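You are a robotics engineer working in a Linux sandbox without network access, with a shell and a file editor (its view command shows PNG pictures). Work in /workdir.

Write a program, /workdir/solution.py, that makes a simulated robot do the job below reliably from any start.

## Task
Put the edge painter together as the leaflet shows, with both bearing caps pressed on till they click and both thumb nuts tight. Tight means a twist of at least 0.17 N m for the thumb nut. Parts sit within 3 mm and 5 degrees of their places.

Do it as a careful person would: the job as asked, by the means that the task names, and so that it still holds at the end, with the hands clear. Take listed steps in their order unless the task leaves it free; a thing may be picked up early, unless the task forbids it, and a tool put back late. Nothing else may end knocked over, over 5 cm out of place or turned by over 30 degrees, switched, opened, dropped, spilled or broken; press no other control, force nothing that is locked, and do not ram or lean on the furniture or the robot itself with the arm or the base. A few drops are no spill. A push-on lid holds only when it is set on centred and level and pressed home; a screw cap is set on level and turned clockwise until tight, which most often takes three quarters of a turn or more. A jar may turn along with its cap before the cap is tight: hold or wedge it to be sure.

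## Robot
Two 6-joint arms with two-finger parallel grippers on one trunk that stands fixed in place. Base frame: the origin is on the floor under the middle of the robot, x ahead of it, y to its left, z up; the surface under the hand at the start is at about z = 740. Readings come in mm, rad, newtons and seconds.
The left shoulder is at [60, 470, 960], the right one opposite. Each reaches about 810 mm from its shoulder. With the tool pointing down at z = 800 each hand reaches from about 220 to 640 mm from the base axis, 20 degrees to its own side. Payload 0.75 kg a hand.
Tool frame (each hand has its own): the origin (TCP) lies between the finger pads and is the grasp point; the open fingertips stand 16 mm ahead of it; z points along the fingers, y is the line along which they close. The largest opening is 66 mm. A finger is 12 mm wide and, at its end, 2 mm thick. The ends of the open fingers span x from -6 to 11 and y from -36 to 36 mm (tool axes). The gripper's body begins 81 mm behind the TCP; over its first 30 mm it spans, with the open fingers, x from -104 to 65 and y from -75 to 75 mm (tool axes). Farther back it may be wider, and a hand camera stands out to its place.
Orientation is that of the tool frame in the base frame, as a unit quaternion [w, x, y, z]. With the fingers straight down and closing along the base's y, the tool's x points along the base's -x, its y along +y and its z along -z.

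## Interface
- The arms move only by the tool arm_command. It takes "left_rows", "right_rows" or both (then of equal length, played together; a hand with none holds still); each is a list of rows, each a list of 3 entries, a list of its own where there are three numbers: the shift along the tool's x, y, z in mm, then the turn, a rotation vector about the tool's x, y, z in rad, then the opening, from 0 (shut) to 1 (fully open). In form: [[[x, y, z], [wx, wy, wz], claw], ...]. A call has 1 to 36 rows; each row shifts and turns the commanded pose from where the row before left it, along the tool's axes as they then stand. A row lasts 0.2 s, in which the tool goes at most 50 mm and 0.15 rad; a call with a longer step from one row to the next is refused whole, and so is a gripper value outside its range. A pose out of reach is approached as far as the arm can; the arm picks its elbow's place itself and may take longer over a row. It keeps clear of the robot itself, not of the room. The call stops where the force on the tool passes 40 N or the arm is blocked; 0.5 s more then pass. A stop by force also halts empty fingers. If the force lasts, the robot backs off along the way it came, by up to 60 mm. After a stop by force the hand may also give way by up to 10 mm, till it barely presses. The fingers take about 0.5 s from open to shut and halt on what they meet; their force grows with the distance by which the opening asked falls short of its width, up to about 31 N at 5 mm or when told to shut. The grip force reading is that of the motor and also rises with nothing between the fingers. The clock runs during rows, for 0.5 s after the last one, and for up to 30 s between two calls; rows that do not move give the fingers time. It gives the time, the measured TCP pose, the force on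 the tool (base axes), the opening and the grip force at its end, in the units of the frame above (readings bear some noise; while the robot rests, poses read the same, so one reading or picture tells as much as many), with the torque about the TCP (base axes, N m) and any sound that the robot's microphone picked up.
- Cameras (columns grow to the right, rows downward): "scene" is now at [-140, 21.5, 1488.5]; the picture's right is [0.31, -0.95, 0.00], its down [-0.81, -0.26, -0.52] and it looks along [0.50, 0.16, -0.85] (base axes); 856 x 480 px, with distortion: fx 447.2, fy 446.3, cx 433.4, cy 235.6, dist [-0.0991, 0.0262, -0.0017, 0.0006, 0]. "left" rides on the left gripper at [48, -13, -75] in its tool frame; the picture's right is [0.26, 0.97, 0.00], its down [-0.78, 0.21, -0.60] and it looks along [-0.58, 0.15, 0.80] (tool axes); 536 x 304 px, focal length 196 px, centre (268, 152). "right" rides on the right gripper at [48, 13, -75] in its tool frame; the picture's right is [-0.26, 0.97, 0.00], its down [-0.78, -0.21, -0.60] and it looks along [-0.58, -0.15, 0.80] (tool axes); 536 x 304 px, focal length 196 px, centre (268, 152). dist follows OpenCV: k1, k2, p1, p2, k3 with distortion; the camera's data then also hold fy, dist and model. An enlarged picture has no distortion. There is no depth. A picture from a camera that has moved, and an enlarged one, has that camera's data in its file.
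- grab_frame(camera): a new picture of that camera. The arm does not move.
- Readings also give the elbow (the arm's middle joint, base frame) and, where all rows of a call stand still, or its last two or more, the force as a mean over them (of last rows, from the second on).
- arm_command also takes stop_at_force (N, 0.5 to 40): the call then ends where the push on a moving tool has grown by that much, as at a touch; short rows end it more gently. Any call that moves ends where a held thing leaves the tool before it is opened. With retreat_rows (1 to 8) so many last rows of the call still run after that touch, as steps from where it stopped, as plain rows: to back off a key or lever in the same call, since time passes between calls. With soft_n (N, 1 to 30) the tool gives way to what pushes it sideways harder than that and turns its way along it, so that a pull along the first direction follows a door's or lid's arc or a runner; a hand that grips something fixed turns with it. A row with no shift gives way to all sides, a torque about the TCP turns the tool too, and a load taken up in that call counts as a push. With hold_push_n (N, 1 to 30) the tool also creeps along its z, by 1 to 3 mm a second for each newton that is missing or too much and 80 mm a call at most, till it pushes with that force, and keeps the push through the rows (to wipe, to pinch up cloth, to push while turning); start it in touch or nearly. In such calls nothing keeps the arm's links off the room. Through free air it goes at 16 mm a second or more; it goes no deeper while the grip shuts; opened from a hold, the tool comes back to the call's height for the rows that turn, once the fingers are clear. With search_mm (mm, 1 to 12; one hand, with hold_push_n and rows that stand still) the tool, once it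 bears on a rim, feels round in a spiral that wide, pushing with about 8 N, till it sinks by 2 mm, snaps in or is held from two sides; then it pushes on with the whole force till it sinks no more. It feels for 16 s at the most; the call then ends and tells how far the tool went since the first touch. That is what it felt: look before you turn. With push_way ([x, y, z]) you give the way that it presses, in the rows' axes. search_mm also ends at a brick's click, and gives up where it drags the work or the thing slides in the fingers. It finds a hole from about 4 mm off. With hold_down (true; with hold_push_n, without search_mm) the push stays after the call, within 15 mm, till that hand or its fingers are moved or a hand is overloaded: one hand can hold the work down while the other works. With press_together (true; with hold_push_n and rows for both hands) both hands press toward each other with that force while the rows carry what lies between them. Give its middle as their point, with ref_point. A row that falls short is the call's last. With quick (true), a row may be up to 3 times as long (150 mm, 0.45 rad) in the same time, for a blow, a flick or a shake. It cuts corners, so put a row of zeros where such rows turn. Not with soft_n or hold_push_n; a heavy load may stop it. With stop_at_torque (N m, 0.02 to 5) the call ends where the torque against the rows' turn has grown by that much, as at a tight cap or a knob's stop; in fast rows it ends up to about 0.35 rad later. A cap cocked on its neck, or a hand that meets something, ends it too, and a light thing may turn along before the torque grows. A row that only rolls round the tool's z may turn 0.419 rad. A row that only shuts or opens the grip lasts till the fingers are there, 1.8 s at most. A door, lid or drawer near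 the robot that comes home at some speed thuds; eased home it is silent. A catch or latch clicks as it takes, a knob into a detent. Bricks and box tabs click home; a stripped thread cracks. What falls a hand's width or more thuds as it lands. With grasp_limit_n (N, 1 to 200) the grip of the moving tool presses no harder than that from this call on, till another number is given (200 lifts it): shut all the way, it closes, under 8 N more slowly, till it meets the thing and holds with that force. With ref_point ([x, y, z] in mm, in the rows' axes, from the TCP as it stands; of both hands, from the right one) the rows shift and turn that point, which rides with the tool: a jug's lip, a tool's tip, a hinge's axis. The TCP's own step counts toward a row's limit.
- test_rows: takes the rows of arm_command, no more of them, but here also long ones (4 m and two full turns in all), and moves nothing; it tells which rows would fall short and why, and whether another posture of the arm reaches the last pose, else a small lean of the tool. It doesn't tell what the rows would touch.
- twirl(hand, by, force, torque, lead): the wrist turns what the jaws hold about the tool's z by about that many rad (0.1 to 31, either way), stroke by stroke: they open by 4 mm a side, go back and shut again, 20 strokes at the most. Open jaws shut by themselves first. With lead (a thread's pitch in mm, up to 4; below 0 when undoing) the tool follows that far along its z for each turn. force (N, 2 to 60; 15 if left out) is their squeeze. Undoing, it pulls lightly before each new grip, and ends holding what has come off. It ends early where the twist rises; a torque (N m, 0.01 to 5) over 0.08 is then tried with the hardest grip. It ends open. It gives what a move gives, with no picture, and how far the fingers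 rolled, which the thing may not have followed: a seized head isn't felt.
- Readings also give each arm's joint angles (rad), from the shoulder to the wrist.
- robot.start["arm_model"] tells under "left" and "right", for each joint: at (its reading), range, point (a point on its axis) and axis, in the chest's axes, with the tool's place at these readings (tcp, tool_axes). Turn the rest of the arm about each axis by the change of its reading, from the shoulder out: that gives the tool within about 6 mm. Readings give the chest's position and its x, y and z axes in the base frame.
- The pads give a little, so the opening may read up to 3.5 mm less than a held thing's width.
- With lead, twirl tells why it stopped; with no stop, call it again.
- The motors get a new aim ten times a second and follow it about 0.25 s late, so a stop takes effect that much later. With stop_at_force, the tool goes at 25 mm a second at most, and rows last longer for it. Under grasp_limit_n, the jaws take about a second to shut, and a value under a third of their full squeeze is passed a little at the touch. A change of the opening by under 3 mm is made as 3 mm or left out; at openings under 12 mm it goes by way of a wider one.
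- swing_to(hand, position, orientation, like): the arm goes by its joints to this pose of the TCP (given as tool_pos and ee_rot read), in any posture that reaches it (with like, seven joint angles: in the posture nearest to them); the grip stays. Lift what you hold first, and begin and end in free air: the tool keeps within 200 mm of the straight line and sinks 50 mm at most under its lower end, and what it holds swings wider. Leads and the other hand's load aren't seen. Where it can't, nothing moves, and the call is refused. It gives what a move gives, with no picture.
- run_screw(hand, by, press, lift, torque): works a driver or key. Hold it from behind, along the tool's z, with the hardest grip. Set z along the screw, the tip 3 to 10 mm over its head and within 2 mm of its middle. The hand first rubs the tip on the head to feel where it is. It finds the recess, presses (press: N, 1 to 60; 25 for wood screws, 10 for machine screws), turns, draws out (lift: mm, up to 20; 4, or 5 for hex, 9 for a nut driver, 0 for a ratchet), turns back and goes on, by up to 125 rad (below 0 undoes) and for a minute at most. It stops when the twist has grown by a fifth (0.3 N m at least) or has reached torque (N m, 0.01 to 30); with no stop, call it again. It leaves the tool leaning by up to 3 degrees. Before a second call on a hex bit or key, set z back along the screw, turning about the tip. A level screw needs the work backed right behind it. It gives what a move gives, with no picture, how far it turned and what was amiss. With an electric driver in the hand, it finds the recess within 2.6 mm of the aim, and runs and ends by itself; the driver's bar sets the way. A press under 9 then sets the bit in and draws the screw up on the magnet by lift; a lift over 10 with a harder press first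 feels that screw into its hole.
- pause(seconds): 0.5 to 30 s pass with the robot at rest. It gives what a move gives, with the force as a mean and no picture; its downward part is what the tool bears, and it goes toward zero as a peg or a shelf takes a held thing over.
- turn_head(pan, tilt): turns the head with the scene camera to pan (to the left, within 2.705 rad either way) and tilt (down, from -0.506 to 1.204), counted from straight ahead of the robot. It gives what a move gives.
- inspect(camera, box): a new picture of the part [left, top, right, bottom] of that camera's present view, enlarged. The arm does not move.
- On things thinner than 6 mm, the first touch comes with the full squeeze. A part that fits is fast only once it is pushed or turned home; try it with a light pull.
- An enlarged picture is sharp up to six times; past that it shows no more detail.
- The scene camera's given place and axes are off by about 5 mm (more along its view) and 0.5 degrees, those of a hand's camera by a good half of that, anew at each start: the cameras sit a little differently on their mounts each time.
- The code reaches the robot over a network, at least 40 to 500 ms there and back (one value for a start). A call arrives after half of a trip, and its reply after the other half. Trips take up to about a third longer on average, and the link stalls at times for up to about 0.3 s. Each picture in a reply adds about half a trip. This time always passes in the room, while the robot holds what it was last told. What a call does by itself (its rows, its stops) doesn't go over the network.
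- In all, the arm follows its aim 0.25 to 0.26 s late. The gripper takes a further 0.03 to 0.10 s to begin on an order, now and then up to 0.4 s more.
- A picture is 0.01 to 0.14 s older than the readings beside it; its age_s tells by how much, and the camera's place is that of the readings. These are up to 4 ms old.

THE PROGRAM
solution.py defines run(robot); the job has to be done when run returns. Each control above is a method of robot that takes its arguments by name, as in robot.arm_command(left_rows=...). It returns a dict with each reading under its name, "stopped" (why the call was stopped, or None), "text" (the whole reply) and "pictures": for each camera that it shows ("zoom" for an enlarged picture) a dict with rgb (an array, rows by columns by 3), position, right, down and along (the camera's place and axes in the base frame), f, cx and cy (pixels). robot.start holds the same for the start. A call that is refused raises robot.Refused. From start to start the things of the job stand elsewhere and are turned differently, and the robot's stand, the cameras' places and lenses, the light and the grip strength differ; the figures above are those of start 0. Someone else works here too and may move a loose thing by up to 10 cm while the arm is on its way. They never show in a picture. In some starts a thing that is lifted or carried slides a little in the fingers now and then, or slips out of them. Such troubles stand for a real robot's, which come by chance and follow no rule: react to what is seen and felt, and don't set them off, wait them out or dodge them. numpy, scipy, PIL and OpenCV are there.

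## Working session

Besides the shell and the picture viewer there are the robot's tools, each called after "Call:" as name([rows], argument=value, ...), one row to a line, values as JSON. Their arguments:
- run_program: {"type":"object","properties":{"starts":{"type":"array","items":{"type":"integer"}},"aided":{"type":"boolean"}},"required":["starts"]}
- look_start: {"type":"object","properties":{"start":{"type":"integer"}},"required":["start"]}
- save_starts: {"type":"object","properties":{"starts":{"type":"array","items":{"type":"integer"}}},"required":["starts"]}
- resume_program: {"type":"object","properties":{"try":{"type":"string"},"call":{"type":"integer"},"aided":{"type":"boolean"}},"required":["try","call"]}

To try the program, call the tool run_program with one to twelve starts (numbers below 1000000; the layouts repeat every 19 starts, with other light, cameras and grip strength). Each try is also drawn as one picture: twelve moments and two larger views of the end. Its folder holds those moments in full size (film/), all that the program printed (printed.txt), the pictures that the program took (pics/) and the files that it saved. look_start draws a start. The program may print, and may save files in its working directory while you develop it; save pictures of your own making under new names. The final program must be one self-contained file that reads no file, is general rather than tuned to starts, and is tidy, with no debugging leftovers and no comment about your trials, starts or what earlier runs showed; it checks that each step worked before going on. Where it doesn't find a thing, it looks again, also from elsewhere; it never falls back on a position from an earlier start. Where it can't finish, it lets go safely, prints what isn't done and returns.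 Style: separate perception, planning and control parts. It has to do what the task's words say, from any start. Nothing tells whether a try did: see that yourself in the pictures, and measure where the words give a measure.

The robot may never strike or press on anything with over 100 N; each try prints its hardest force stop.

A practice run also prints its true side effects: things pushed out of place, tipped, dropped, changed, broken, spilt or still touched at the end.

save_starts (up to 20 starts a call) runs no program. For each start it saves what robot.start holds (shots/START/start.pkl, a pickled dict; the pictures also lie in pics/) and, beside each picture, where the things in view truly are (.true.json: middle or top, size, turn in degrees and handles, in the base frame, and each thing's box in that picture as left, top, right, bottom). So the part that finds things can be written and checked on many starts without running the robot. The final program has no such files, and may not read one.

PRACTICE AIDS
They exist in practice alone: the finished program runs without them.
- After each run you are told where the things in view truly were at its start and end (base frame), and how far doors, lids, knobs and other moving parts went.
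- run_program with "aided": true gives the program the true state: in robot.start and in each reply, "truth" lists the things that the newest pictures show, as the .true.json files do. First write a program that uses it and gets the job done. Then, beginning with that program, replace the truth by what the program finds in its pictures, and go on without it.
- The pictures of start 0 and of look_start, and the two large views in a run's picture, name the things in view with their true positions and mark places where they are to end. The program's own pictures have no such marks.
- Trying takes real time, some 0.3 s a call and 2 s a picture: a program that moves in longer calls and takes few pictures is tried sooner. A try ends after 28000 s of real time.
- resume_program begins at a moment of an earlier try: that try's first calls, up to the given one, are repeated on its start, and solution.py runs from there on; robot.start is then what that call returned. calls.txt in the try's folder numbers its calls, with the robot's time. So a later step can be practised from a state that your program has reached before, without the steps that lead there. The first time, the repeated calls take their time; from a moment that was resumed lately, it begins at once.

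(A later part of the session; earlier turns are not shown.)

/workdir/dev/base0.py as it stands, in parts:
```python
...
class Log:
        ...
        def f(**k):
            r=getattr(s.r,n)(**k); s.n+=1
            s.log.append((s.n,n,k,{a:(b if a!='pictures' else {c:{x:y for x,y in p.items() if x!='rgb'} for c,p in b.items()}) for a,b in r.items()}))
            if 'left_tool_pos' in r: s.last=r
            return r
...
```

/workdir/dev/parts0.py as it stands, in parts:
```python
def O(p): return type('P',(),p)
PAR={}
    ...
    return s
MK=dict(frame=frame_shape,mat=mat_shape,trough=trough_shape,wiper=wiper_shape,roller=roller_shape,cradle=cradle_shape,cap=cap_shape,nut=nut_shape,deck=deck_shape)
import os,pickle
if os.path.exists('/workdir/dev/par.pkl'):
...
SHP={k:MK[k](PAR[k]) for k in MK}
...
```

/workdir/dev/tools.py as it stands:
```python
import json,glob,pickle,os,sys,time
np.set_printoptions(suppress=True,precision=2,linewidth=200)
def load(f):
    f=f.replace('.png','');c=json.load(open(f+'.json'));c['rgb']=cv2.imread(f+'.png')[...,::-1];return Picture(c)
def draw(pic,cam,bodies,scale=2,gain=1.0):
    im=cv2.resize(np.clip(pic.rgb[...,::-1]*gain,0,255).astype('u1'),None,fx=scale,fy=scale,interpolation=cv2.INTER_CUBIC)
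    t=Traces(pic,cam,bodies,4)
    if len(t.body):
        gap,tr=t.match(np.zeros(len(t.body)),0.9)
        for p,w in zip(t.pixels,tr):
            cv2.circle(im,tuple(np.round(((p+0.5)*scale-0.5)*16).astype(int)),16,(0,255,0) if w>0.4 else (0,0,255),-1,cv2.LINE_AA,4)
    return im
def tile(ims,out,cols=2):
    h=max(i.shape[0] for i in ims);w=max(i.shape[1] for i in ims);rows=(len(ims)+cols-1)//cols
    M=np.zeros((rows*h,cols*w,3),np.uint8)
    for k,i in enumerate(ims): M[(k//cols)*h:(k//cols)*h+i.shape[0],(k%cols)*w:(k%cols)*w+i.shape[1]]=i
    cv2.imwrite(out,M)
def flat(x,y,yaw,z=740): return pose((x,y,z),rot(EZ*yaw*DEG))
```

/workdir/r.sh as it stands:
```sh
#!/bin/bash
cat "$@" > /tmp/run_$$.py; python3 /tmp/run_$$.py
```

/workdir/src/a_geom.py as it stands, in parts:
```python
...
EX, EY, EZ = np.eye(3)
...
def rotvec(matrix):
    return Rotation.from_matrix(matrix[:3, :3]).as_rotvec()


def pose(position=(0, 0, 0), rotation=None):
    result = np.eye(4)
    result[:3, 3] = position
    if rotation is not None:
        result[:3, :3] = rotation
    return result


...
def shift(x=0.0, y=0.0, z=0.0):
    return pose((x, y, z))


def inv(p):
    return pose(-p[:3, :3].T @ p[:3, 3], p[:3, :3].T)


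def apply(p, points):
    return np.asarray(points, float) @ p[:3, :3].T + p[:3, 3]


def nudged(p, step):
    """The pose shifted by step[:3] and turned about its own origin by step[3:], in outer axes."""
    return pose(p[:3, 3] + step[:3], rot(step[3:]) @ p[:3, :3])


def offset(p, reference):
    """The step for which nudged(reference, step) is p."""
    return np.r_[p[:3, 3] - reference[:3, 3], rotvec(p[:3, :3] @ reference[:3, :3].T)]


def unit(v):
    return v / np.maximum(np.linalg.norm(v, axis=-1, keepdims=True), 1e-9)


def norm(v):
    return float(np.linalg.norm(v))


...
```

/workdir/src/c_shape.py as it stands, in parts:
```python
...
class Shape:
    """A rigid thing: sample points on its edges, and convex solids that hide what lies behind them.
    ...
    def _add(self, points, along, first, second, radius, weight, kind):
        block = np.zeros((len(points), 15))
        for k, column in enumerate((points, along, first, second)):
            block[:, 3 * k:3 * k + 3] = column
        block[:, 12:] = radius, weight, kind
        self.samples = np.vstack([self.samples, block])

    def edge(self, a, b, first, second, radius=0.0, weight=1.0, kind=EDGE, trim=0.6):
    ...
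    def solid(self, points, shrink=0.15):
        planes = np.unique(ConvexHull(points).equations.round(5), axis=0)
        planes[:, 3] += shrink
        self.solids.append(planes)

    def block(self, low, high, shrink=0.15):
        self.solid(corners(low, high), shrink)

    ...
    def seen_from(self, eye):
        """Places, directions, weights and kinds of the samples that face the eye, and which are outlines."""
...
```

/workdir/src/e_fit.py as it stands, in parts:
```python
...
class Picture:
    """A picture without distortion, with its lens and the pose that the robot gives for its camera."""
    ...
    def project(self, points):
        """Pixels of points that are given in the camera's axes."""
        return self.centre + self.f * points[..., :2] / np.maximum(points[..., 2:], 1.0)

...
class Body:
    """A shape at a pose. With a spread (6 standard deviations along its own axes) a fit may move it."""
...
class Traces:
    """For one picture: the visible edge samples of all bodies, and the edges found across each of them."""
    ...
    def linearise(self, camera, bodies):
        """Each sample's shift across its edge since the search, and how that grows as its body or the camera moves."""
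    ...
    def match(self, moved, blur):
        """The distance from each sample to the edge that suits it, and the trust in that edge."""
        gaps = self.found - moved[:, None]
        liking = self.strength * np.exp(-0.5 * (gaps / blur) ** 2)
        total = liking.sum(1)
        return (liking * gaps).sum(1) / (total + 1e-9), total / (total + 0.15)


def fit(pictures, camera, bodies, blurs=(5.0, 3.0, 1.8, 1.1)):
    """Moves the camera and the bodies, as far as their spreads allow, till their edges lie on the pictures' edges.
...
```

```bash
cd /workdir; cat > dev/bundle.py <<'EOF'
from scipy.spatial import cKDTree
def bundle(views,free_par,blurs,sig=1.0):
    """views: list of (pictures,camera Body,bodies); bodies carry .name"""
    free=[];
    for pics,cam,bodies in views:
        for b in [cam]+bodies:
            if b.information is not None and all(b is not f for f in free): free.append(b)
    slot={id(b):slice(6*k,6*k+6) for k,b in enumerate(free)};n0=6*len(free);N=n0+len(free_par)
    p0=np.array([PAR[k][a] for k,a in free_par],float)
    for blur in blurs:
        for k in MK: SHP[k]=MK[k](PAR[k])
        pert=[MK[k]({**PAR[k],a:PAR[k][a]+0.01}) for k,a in free_par]
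        data=[]
        for pics,cam,bodies in views:
            for b in bodies: b.shape=SHP[b.name]
            for p in pics:
                t=Traces(p,cam,bodies,2.5*blur+1)
                if not len(t.body): continue
                J=np.zeros((len(t.body),len(free_par)))
                for bi,b in enumerate(bodies):
                    m=np.flatnonzero(t.body==bi)
                    if not len(m): continue
                    eye=apply(inv(b.pose),cam.pose[:3,3])
                    for j,(k,a) in enumerate(free_par):
                        if k!=b.name: continue
                        pts=pert[j].seen_from(eye)[0];d,i=cKDTree(pts).query(t.points[m])
                        dp=p.project(apply(inv(cam.pose)@b.pose,pts[i]))-t.pixels[m]
                        J[m,j]=np.where(d<0.05,(dp*t.across[m]).sum(1)/0.01,0)
                data.append((t,cam,bodies,J))
        dp=np.zeros(len(free_par));cur=np.array([PAR[k][a] for k,a in free_par],float)
        for it in range(6):
            H=np.zeros((N,N));g=np.zeros(N)
            for b in free: H[slot[id(b)],slot[id(b)]]=b.information;g[slot[id(b)]]=b.information@offset(b.prior,b.pose)
            H[n0:,n0:]=np.eye(len(dp))/sig**2;g[n0:]=(p0-cur-dp)/sig**2
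            for t,cam,bodies,Jp in data:
                moved,jb,jc=t.linearise(cam,bodies);gap,tr=t.match(moved+Jp@dp,blur)
                cols=[np.arange(n0,N)];Js=[Jp]
                if id(cam) in slot: cols.append(np.arange(N)[slot[id(cam)]]);Js.append(jc)
                for bi,b in enumerate(bodies):
                    if id(b) in slot: cols.append(np.arange(N)[slot[id(b)]]);Js.append(jb*(t.body==bi)[:,None])
                c=np.concatenate(cols);J=np.hstack(Js);Wj=J*(tr*t.weight/blur**2)[:,None]
                H[np.ix_(c,c)]+=Wj.T@J;g[c]+=Wj.T@gap
            s=np.linalg.solve(H,g)*1.2
            for b in free: b.pose=nudged(b.pose,s[slot[id(b)]])
            dp+=s[n0:]
        for (k,a),d in zip(free_par,dp): PAR[k][a]+=d
    for k in MK: SHP[k]=MK[k](PAR[k])
    for pics,cam,bodies in views:
        for b in bodies: b.shape=SHP[b.name]
    sd=np.sqrt(np.diag(np.linalg.inv(H)))[n0:]
    last=None
    for (k,a),s in zip(free_par,sd):
        if k!=last: print('\n'+k,end=': ');last=k
        print('%s=%.2f(%.2f)'%(a,PAR[k][a],s),end=' ')
    print()
def B(name,T,spread=None,visible=True):
    b=Body(SHP[name],T,spread,visible);b.name=name;return b
def savepar(): pickle.dump(PAR,open('/workdir/dev/par.pkl','wb'))
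def reading_pose(r,h):
    q=r[h+'_ee_rot'];return pose(r[h+'_tool_pos'],Rotation.from_quat(list(q[1:])+list(q[:1])).as_matrix())
EOF
python3 - <<'EOF'
s=open('/workdir/dev/parts0.py').read()
s=s.replace("MK=dict(","""PAR['finger']=dict(y0=0.0,k=0.105,ax=10.6,az=21.5,bx=1.7,bz=21.0,b2=-17.5,ot=1.5,fx=22.1,fy=21,cx=4.14,cz=4.24,dx=-14.5,dz=-49.4,hx=12.6,hz=-37.1,ex=19,ez=-49.4,kx=20,kz=-45,kr=8,ky=26.7,fz=-32.75)
def finger_shape(p,side):
    p=O(p);s=Shape(1.5)
    def I(x,z): return np.array([x,side*(p.y0+p.k*(p.az-z)),z])
    def line(a,b,w=1): s.edge(a,b,-side*EY,-side*EY,weight=w,trim=1.5) if False else s._add(a+np.linspace(0.06,0.94,max(3,int(round(norm(b-a)/1.5/4))*4))[:,None]*(b-a),unit(b-a),0,0,0,w,Shape.BARREL)
    A,Bq=I(p.ax,p.az),I(p.bx,p.bz);Fo=np.array([p.fx,side*p.fy,p.fz])
    line(A,Bq,2);line(Bq,I(p.b2,-45));Ao=A+side*p.ot*EY;line(Ao,Ao+0.6*(Fo-Ao))
    line(I(p.cx,p.cz),I(p.dx,p.dz),0.5);line(I(p.cx,p.cz),I(p.hx,p.hz),0.5);line(I(p.dx,p.dz),I(8,p.ez),0.5)
    return s
def finger_hull(p,side,grow):
    p=O(p);s=Shape(1.5)
    def I(x,z): return np.array([x,side*(p.y0+p.k*(p.az-z)),z])
    o=side*EY
    s.solid([I(p.ax,p.az),I(p.bx,p.bz),I(p.ax,p.az)+p.ot*o,I(p.bx,p.bz)+p.ot*o,I(p.b2-2,-53),I(p.b2-2,-53)+19*o,I(p.fx,p.fz),[p.fx,side*p.fy,p.fz],I(20,-53),I(20,-53)+19*o],-grow)
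    s.solid([[p.kx+p.kr*np.cos(a),side*y,p.kz+p.kr*np.sin(a)] for a in np.arange(12)*np.pi/6 for y in (6.5,p.ky)],-grow)
    s.block((-20,side*8,-80),(22,side*28,-50),-grow)
    return s
PAR['fingerL']=PAR['fingerR']=PAR['finger']
MK=dict(finger=lambda p:finger_shape(p,1),hullP=lambda p:finger_hull(PAR['finger'],1,1.0),hullM=lambda p:finger_hull(PAR['finger'],-1,1.0),""")
s=s.replace("import os,pickle","PAR['hullP']=PAR['hullM']={}\ndel PAR['fingerL'],PAR['fingerR']\nimport os,pickle")
open('/workdir/dev/parts0.py','w').write(s)
EOF
cat > dev/t4.py <<'EOF'
# mirror trick: the finger on the -y side is the +y finger under a reflected pose
def fingers(gap): return [B('finger',shift(y=gap/2)),B('finger',shift(y=-gap/2)@np.diag([1,-1,1,1.]))]
views=[];tags=[]
for i in range(19):
    s=pickle.load(open(f'shots/{i}/start.pkl','rb'))
    for h in ('left','right'):
        pic=Picture(s['pictures'][h]);X=inv(reading_pose(s,h))@pic.camera
        bodies=fingers(s[h+'_finger_gap']);best=None
        for d in itertools.product((-3,3),(-3,3),(-6,0)):
            cam=Body(None,X,[3,3,3,.005,.005,.005]);cam.pose=nudged(X,np.r_[np.array(d)+[4,0,4],0,0,0])
            fit([pic],cam,bodies,(8,5,3,1.5));sc=sum(b.support for b in bodies)
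            if best is None or sc>best[0]: best=sc,cam
        views.append(([pic],best[1],bodies));tags.append((i,h))
        print(i,h,X[:3,3],np.degrees(rotvec(X)),offset(best[1].pose,X)*[1,1,1,57,57,57],round(best[0],2),pic.f)
P='runs/006_start1/pics/'
log=pickle.load(open('runs/006_start1/log.pkl','rb'));r=[l for l in log if l[0]==3][0][3]
X=inv(reading_pose(r,'left'))@load(P+'005_left').camera
cam=views[2][1]
for a,b,g in (('005_left','006_zoom',66),('008_left','009_zoom',40.1)):
    views.append(([load(P+a),load(P+b)],cam,fingers(g)))
bundle(views,[('finger',a) for a in 'y0 k ax az bx bz b2 ot fy cx cz dx dz hx ez'.split()],(2,1.5,1,1,1,1),3)
off=np.array([offset(v[1].pose,v[1].prior) for v in views[:38]])*[1,1,1,57,57,57]
print(off.mean(0),off.std(0));print(off[::2].mean(0),off[1::2].mean(0))
savepar()
tile([draw(v[0][-1],v[1],v[2],1.5,1.5) for v in views[-2:]+views[:4]],'v/a.png',2)
EOF
./r.sh src/a_geom.py src/c_shape.py src/e_fit.py dev/tools.py dev/parts0.py dev/bundle.py dev/t4.py
```

```text
0 left [ 47.87 -12.85 -74.15] [-31.11 -23.94  72.43] [ 2.66  2.88  2.61  0.12 -0.59 -0.04] 1.16 195.6
0 right [ 47.57  13.55 -74.66] [-25.69 -33.46 100.82] [ 5.38 -2.3  -2.05  0.42 -0.44 -0.06] 1.03 195.6
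1 left [ 49.32 -12.95 -74.09] [-31.14 -23.9   72.41] [ 0.17 -4.18  0.03 -0.04 -0.17 -0.1 ] 1.08 195.6
1 right [ 49.03  12.29 -75.07] [-25.69 -33.42 100.82] [-1.46 -1.07  1.94  0.48 -0.62 -0.07] 1.02 195.6
2 left [ 48.42 -12.55 -74.24] [-31.18 -24.03  72.37] [ 4.34 -2.34  0.66 -0.12  0.18 -0.11] 1.05 195.6
2 right [ 50.31  13.61 -73.61] [-25.65 -33.49 100.77] [ 1.04 -4.15 -3.74  0.12 -0.54  0.05] 1.08 195.6
3 left [ 48.12 -13.3  -74.32] [-31.31 -24.01  72.37] [ 3.28 -2.16 -1.45 -0.08 -0.44 -0.  ] 1.16 195.6
3 right [ 47.67  12.5  -74.62] [-25.76 -33.49 100.82] [ 6.47  1.26 -0.2   0.25 -0.05  0.24] 1.04 195.6
4 left [ 48.47 -13.1  -74.38] [-31.16 -23.93  72.44] [ 4.57 -0.81 -0.73 -0.02 -0.38 -0.05] 1.06 195.6
4 right [ 48.25  11.65 -74.89] [-25.57 -33.36 100.78] [ 3.91  1.72  4.23  0.15 -0.49  0.1 ] 1.07 195.6
5 left [ 48.12 -12.35 -74.24] [-31.15 -24.03  72.37] [ 4.27  0.22  0.45  0.01 -0.45 -0.15] 1.16 195.6
5 right [ 48.85  13.45 -74.95] [-25.67 -33.41 100.78] [ 4.74 -0.14 -1.68 -0.11 -0.35  0.18] 1.26 195.6
6 left [ 48.42 -12.4  -74.41] [-31.17 -24.    72.37] [ 3.34 -1.08 -2.24  0.01 -0.48  0.06] 1.1 195.6
6 right [ 48.22  13.6  -74.82] [-25.57 -33.43 100.72] [ 4.09 -0.64 -0.09  0.11 -0.27  0.03] 1.08 195.6
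7 left [ 48.42 -13.2  -74.47] [-31.16 -23.86  72.39] [ 3.05 -0.17  3.57 -0.09 -0.52  0.03] 1.14 195.6
7 right [ 48.    11.95 -75.13] [-25.66 -33.24 100.74] [ 5.72 -0.26 -1.08  0.04 -0.15  0.26] 1.08 195.6
8 left [ 48.2  -13.15 -74.45] [-31.08 -23.96  72.46] [-0.23 -3.46  0.06 -0.3  -0.04 -0.11] 1.04 195.6
8 right [ 47.87  12.45 -74.65] [-25.68 -33.41 100.83] [ 5.26  0.96 -0.68  0.15 -0.49 -0.01] 1.06 195.6
9 left [ 48.8  -12.75 -74.54] [-31.09 -23.95  72.46] [ 2.52  1.28  1.48 -0.09 -0.55 -0.04] 1.06 195.6
9 right [ 48.75  11.9  -75.01] [-25.52 -33.24 100.8 ] [ 6.06  2.58 -2.43  0.2  -0.43 -0.19] 1.03 195.6
10 left [ 47.72 -12.95 -74.46] [-31.25 -23.93  72.42] [ 5.42  0.7  -1.36 -0.08 -0.59 -0.19] 1.05 195.6
10 right [ 48.3   13.15 -74.65] [-25.85 -33.4  100.77] [ 1.88 -0.99  2.12  0.25 -0.28 -0.04] 1.17 195.6
11 left [ 47.7  -12.75 -74.59] [-31.23 -23.98  72.52] [ 4.76 -0.25  3.07 -0.05 -0.32 -0.26] 1.02 195.6
11 right [ 48.27  13.45 -74.95] [-25.74 -33.48 100.77] [ 7.74 -0.29  0.24  0.18  0.03  0.16] 1.04 195.6
12 left [ 48.8  -12.55 -74.64] [-31.11 -23.83  72.48] [ 0.53 -1.57 -2.55 -0.52 -0.58  0.18] 1.08 195.6
12 right [ 49.12  12.75 -74.84] [-25.64 -33.34 100.75] [ 3.21  1.37 -0.5   0.54 -0.35 -0.09] 1.13 195.6
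13 left [ 47.47 -12.8  -74.53] [-31.16 -23.92  72.36] [ 4.36 -1.26  1.81  0.14 -0.45 -0.14] 1.05 195.6
13 right [ 47.62  13.7  -74.83] [-25.57 -33.35 100.77] [ 9.07 -0.87 -0.97  0.33 -0.41 -0.11] 1.07 195.6
14 left [ 47.97 -13.15 -74.55] [-31.11 -24.07  72.43] [ 2.73 -4.02  0.51 -0.17  0.09 -0.27] 1.08 195.6
14 right [ 47.57  12.59 -74.82] [-25.63 -33.53 100.84] [ 6.92  3.86 -2.34  0.07 -0.4  -0.14] 1.09 195.6
15 left [ 48.17 -12.55 -74.65] [-31.05 -23.97  72.35] [ 2.15 -3.15 -0.4  -0.17 -0.54  0.11] 1.03 195.6
15 right [ 48.05  13.65 -74.95] [-25.55 -33.43 100.72] [ 3.51  2.98  0.08  0.47 -0.38  0.  ] 1.12 195.6
16 left [ 48.82 -12.85 -74.59] [-31.16 -23.93  72.43] [ 4.24 -0.21  4.08 -0.12 -0.2  -0.14] 1.08 195.6
16 right [ 48.33  12.05 -74.94] [-25.54 -33.31 100.86] [ 5.78  0.06 -0.75  0.21 -0.44 -0.06] 1.13 195.6
17 left [ 47.72 -13.   -74.38] [-31.18 -23.96  72.4 ] [ 4.88 -2.18 -0.33 -0.22 -0.49  0.1 ] 1.05 195.6
17 right [ 47.52  13.15 -74.75] [-25.74 -33.25 100.82] [ 3.93 -1.46 -1.9  -0.17 -0.46 -0.07] 0.97 195.6
18 left [ 47.6  -12.4  -74.48] [-31.05 -23.96  72.41] [ 2.83 -0.22  3.65 -0.26 -0.35 -0.12] 1.02 195.6
18 right [ 47.52  13.44 -75.05] [-25.62 -33.41 100.84] [8.23 0.34 2.47 0.21 0.04 0.19] 1.04 195.6

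finger: y0=-1.10(0.09) k=0.48(0.01) ax=11.88(0.33) az=13.18(0.50) bx=1.93(0.26) bz=12.63(0.50) b2=-31.55(0.45) ot=8.27(0.46) fy=24.38(0.78) cx=4.24(0.25) cz=1.29(0.50) dx=-19.25(0.28) dz=-50.32(0.44) hx=8.54(0.23) ez=-50.61(0.44) 
[ 3.6  -0.47  0.97  0.02  0.02  0.03] [2.69 1.89 2.87 0.22 0.13 0.25]
[ 2.88 -0.57  1.13 -0.1   0.01  0.22] [ 4.31 -0.37  0.81  0.14  0.04 -0.17]
```

View /workdir/v/a.png

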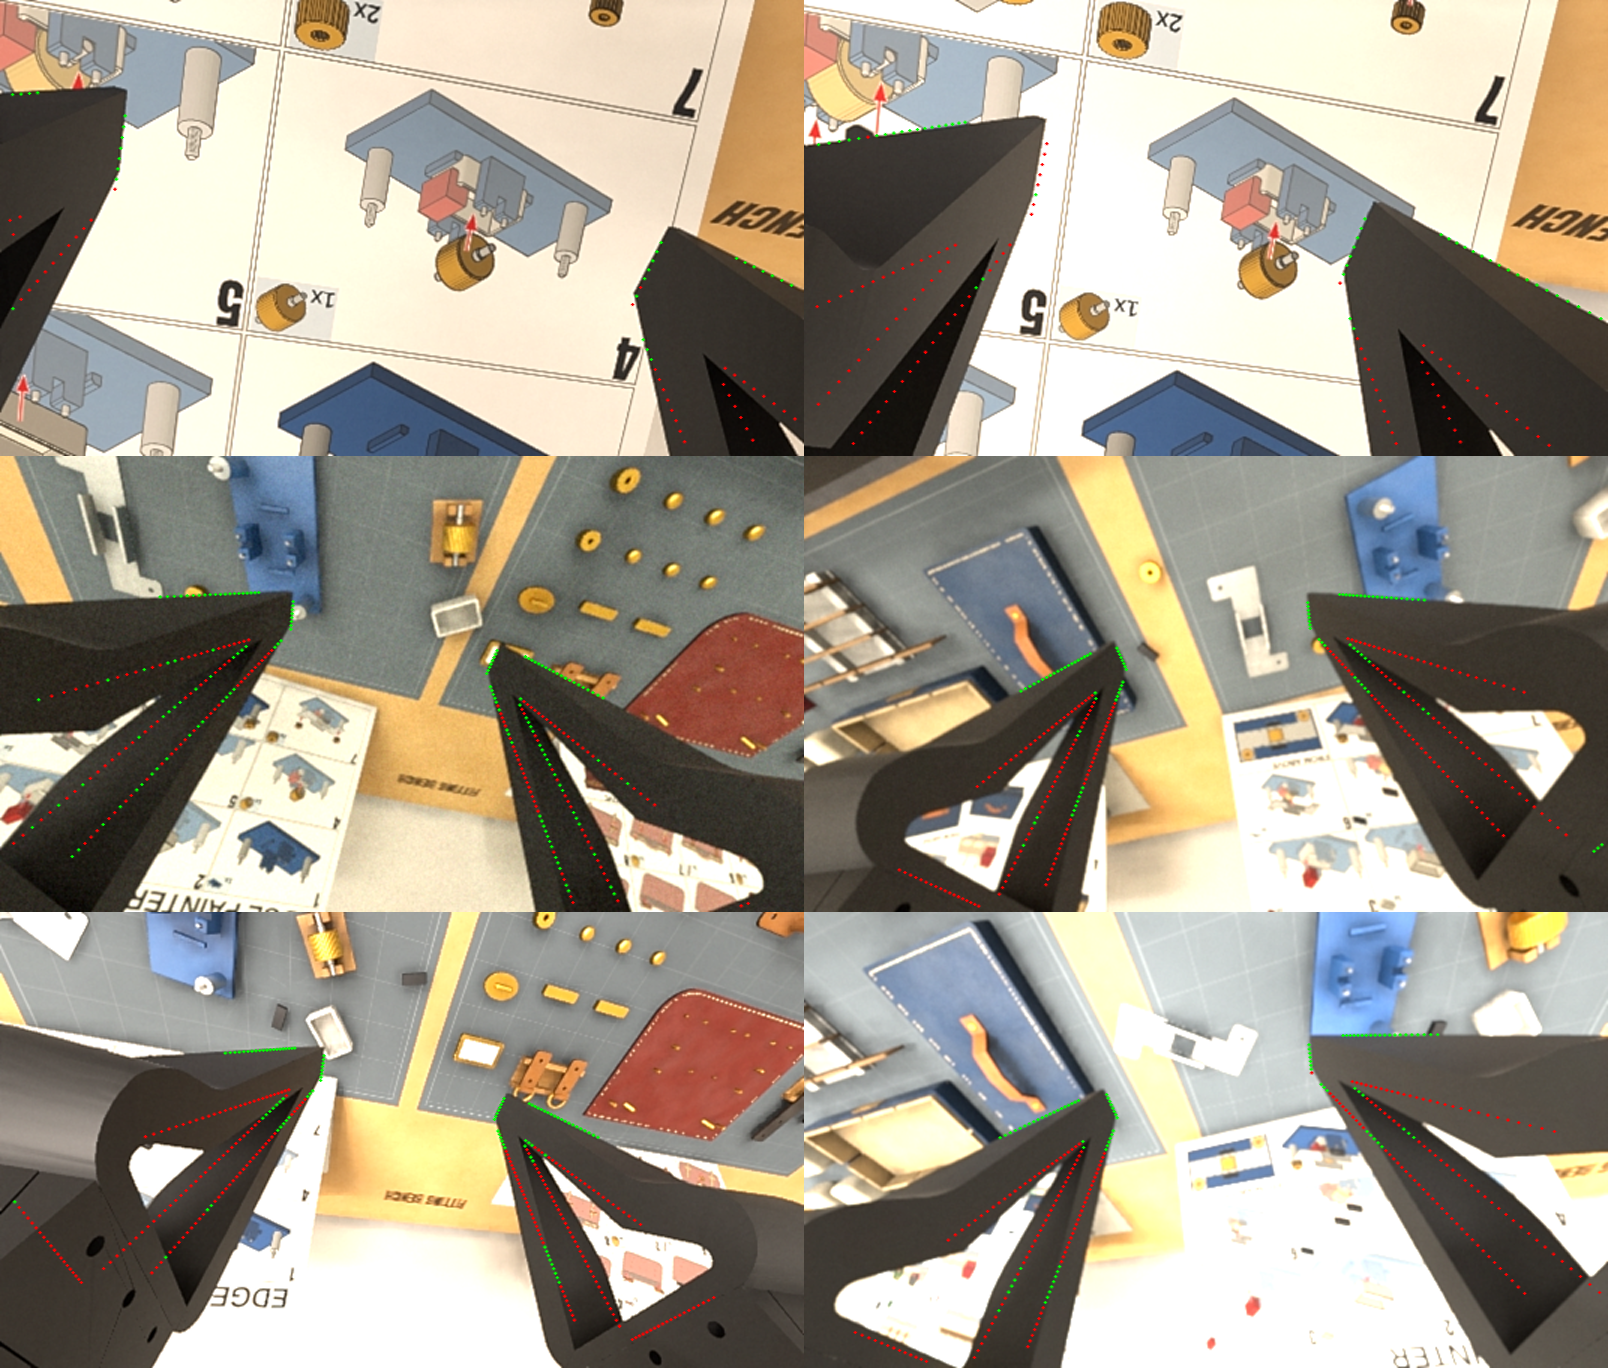

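```bash
cd /workdir; rm dev/par.pkl; sed -i 's/k=0.105,/k=10.5,/; s/p.y0+p.k\*(p.az-z)/p.y0+p.k*0.01*(p.az-z)/g' dev/parts0.py; sed -i 's/^        print(i,h,X.*//; s/(2,1.5,1,1,1,1),3)/(4,3,3,2,2,1.5,1.5,1,1,1,1,1,1),3)/' dev/t4.py; ./r.sh src/a_geom.py src/c_shape.py src/e_fit.py dev/tools.py dev/parts0.py dev/bundle.py dev/t4.py
cat > dev/t5.py <<'EOF'
log=pickle.load(open('runs/005_start1/log.pkl','rb'));last=None
for n,name,k,r in log:
    if 'left_tool_pos' in r: last=r
    if name=='grab_frame':
        h=k['camera'];d=dict(r['pictures'][h]);d['rgb']=np.zeros((4,4,3));X=inv(reading_pose(last,h))@Picture(d).camera
        print(n,h,X[:3,3],np.degrees(rotvec(X)),list(r.keys()) if n<8 else '')
EOF
./r.sh src/a_geom.py src/c_shape.py src/e_fit.py dev/tools.py dev/parts0.py dev/bundle.py dev/t5.py
```

```text
finger: y0=-0.20(0.05) k=9.78(0.14) ax=11.14(0.30) az=15.39(0.47) bx=1.85(0.24) bz=15.30(0.47) b2=-19.55(0.34) ot=3.49(0.41) fy=20.24(0.70) cx=1.75(0.24) cz=15.00(0.49) dx=-20.83(0.25) dz=-48.56(0.45) hx=12.69(0.20) ez=-53.18(0.44) 
[ 2.48 -0.39  0.6   0.01  0.02  0.04] [2.66 1.79 3.25 0.14 0.12 0.11]
[ 1.87 -0.53  0.53  0.03  0.    0.03] [ 3.08 -0.25  0.66 -0.01  0.04  0.06]
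5 left [ 48.12 -13.06 -74.26] [-31.21 -23.91  72.48] ['stopped', 'text', 'taken', 'truth', 'pictures']
10 left [ 49.01 -13.6  -74.1 ] [-31.3  -23.94  72.36] 
15 left [ 49.32 -12.9  -73.9 ] [-31.03 -24.06  72.44] 
20 left [ 48.85 -12.19 -73.92] [-31.16 -24.03  72.45] 
25 left [ 48.05 -13.15 -74.41] [-31.12 -23.89  72.38] 
30 left [ 48.65 -12.02 -74.17] [-31.05 -24.01  72.51] 
35 left [ 48.99 -12.46 -74.21] [-31.12 -23.86  72.46] 
40 left [ 48.28 -12.53 -74.  ] [-31.05 -23.9   72.4 ] 
45 left [ 48.31 -13.54 -73.87] [-31.31 -23.91  72.49] 
50 left [ 49.45 -12.99 -74.  ] [-31.21 -24.03  72.44] 
55 left [ 49.25 -13.28 -74.1 ] [-31.15 -24.    72.45] 
60 left [ 49.13 -12.68 -73.65] [-31.18 -24.01  72.45] 
65 left [ 48.25 -12.58 -74.22] [-31.06 -23.87  72.47] 
70 left [ 48.45 -13.34 -73.94] [-31.25 -24.05  72.46] 
75 left [ 48.35 -13.53 -73.79] [-31.21 -24.    72.43] 
80 left [ 49.54 -12.88 -73.99] [-31.18 -23.99  72.34] 
85 left [ 49.05 -12.53 -74.01] [-31.06 -23.96  72.42] 
90 left [ 47.92 -12.84 -74.01] [-31.22 -23.91  72.4 ] 
95 left [ 48.67 -13.66 -74.06] [-31.14 -24.01  72.38] 
100 left [ 49.23 -13.02 -74.2 ] [-31.14 -24.    72.4 ] 
106 right [ 49.21  13.38 -74.93] [-25.72 -33.46 100.77] 
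111 right [ 47.44  13.82 -74.94] [-25.61 -33.27 100.74] 
116 right [ 47.27  12.52 -74.83] [-25.64 -33.46 100.78] 
121 right [ 48.68  11.8  -74.99] [-25.67 -33.42 100.73] 
126 right [ 47.87  13.47 -75.43] [-25.62 -33.24 100.73] 
131 right [ 47.6   12.38 -75.4 ] [-25.72 -33.38 100.78] 
```

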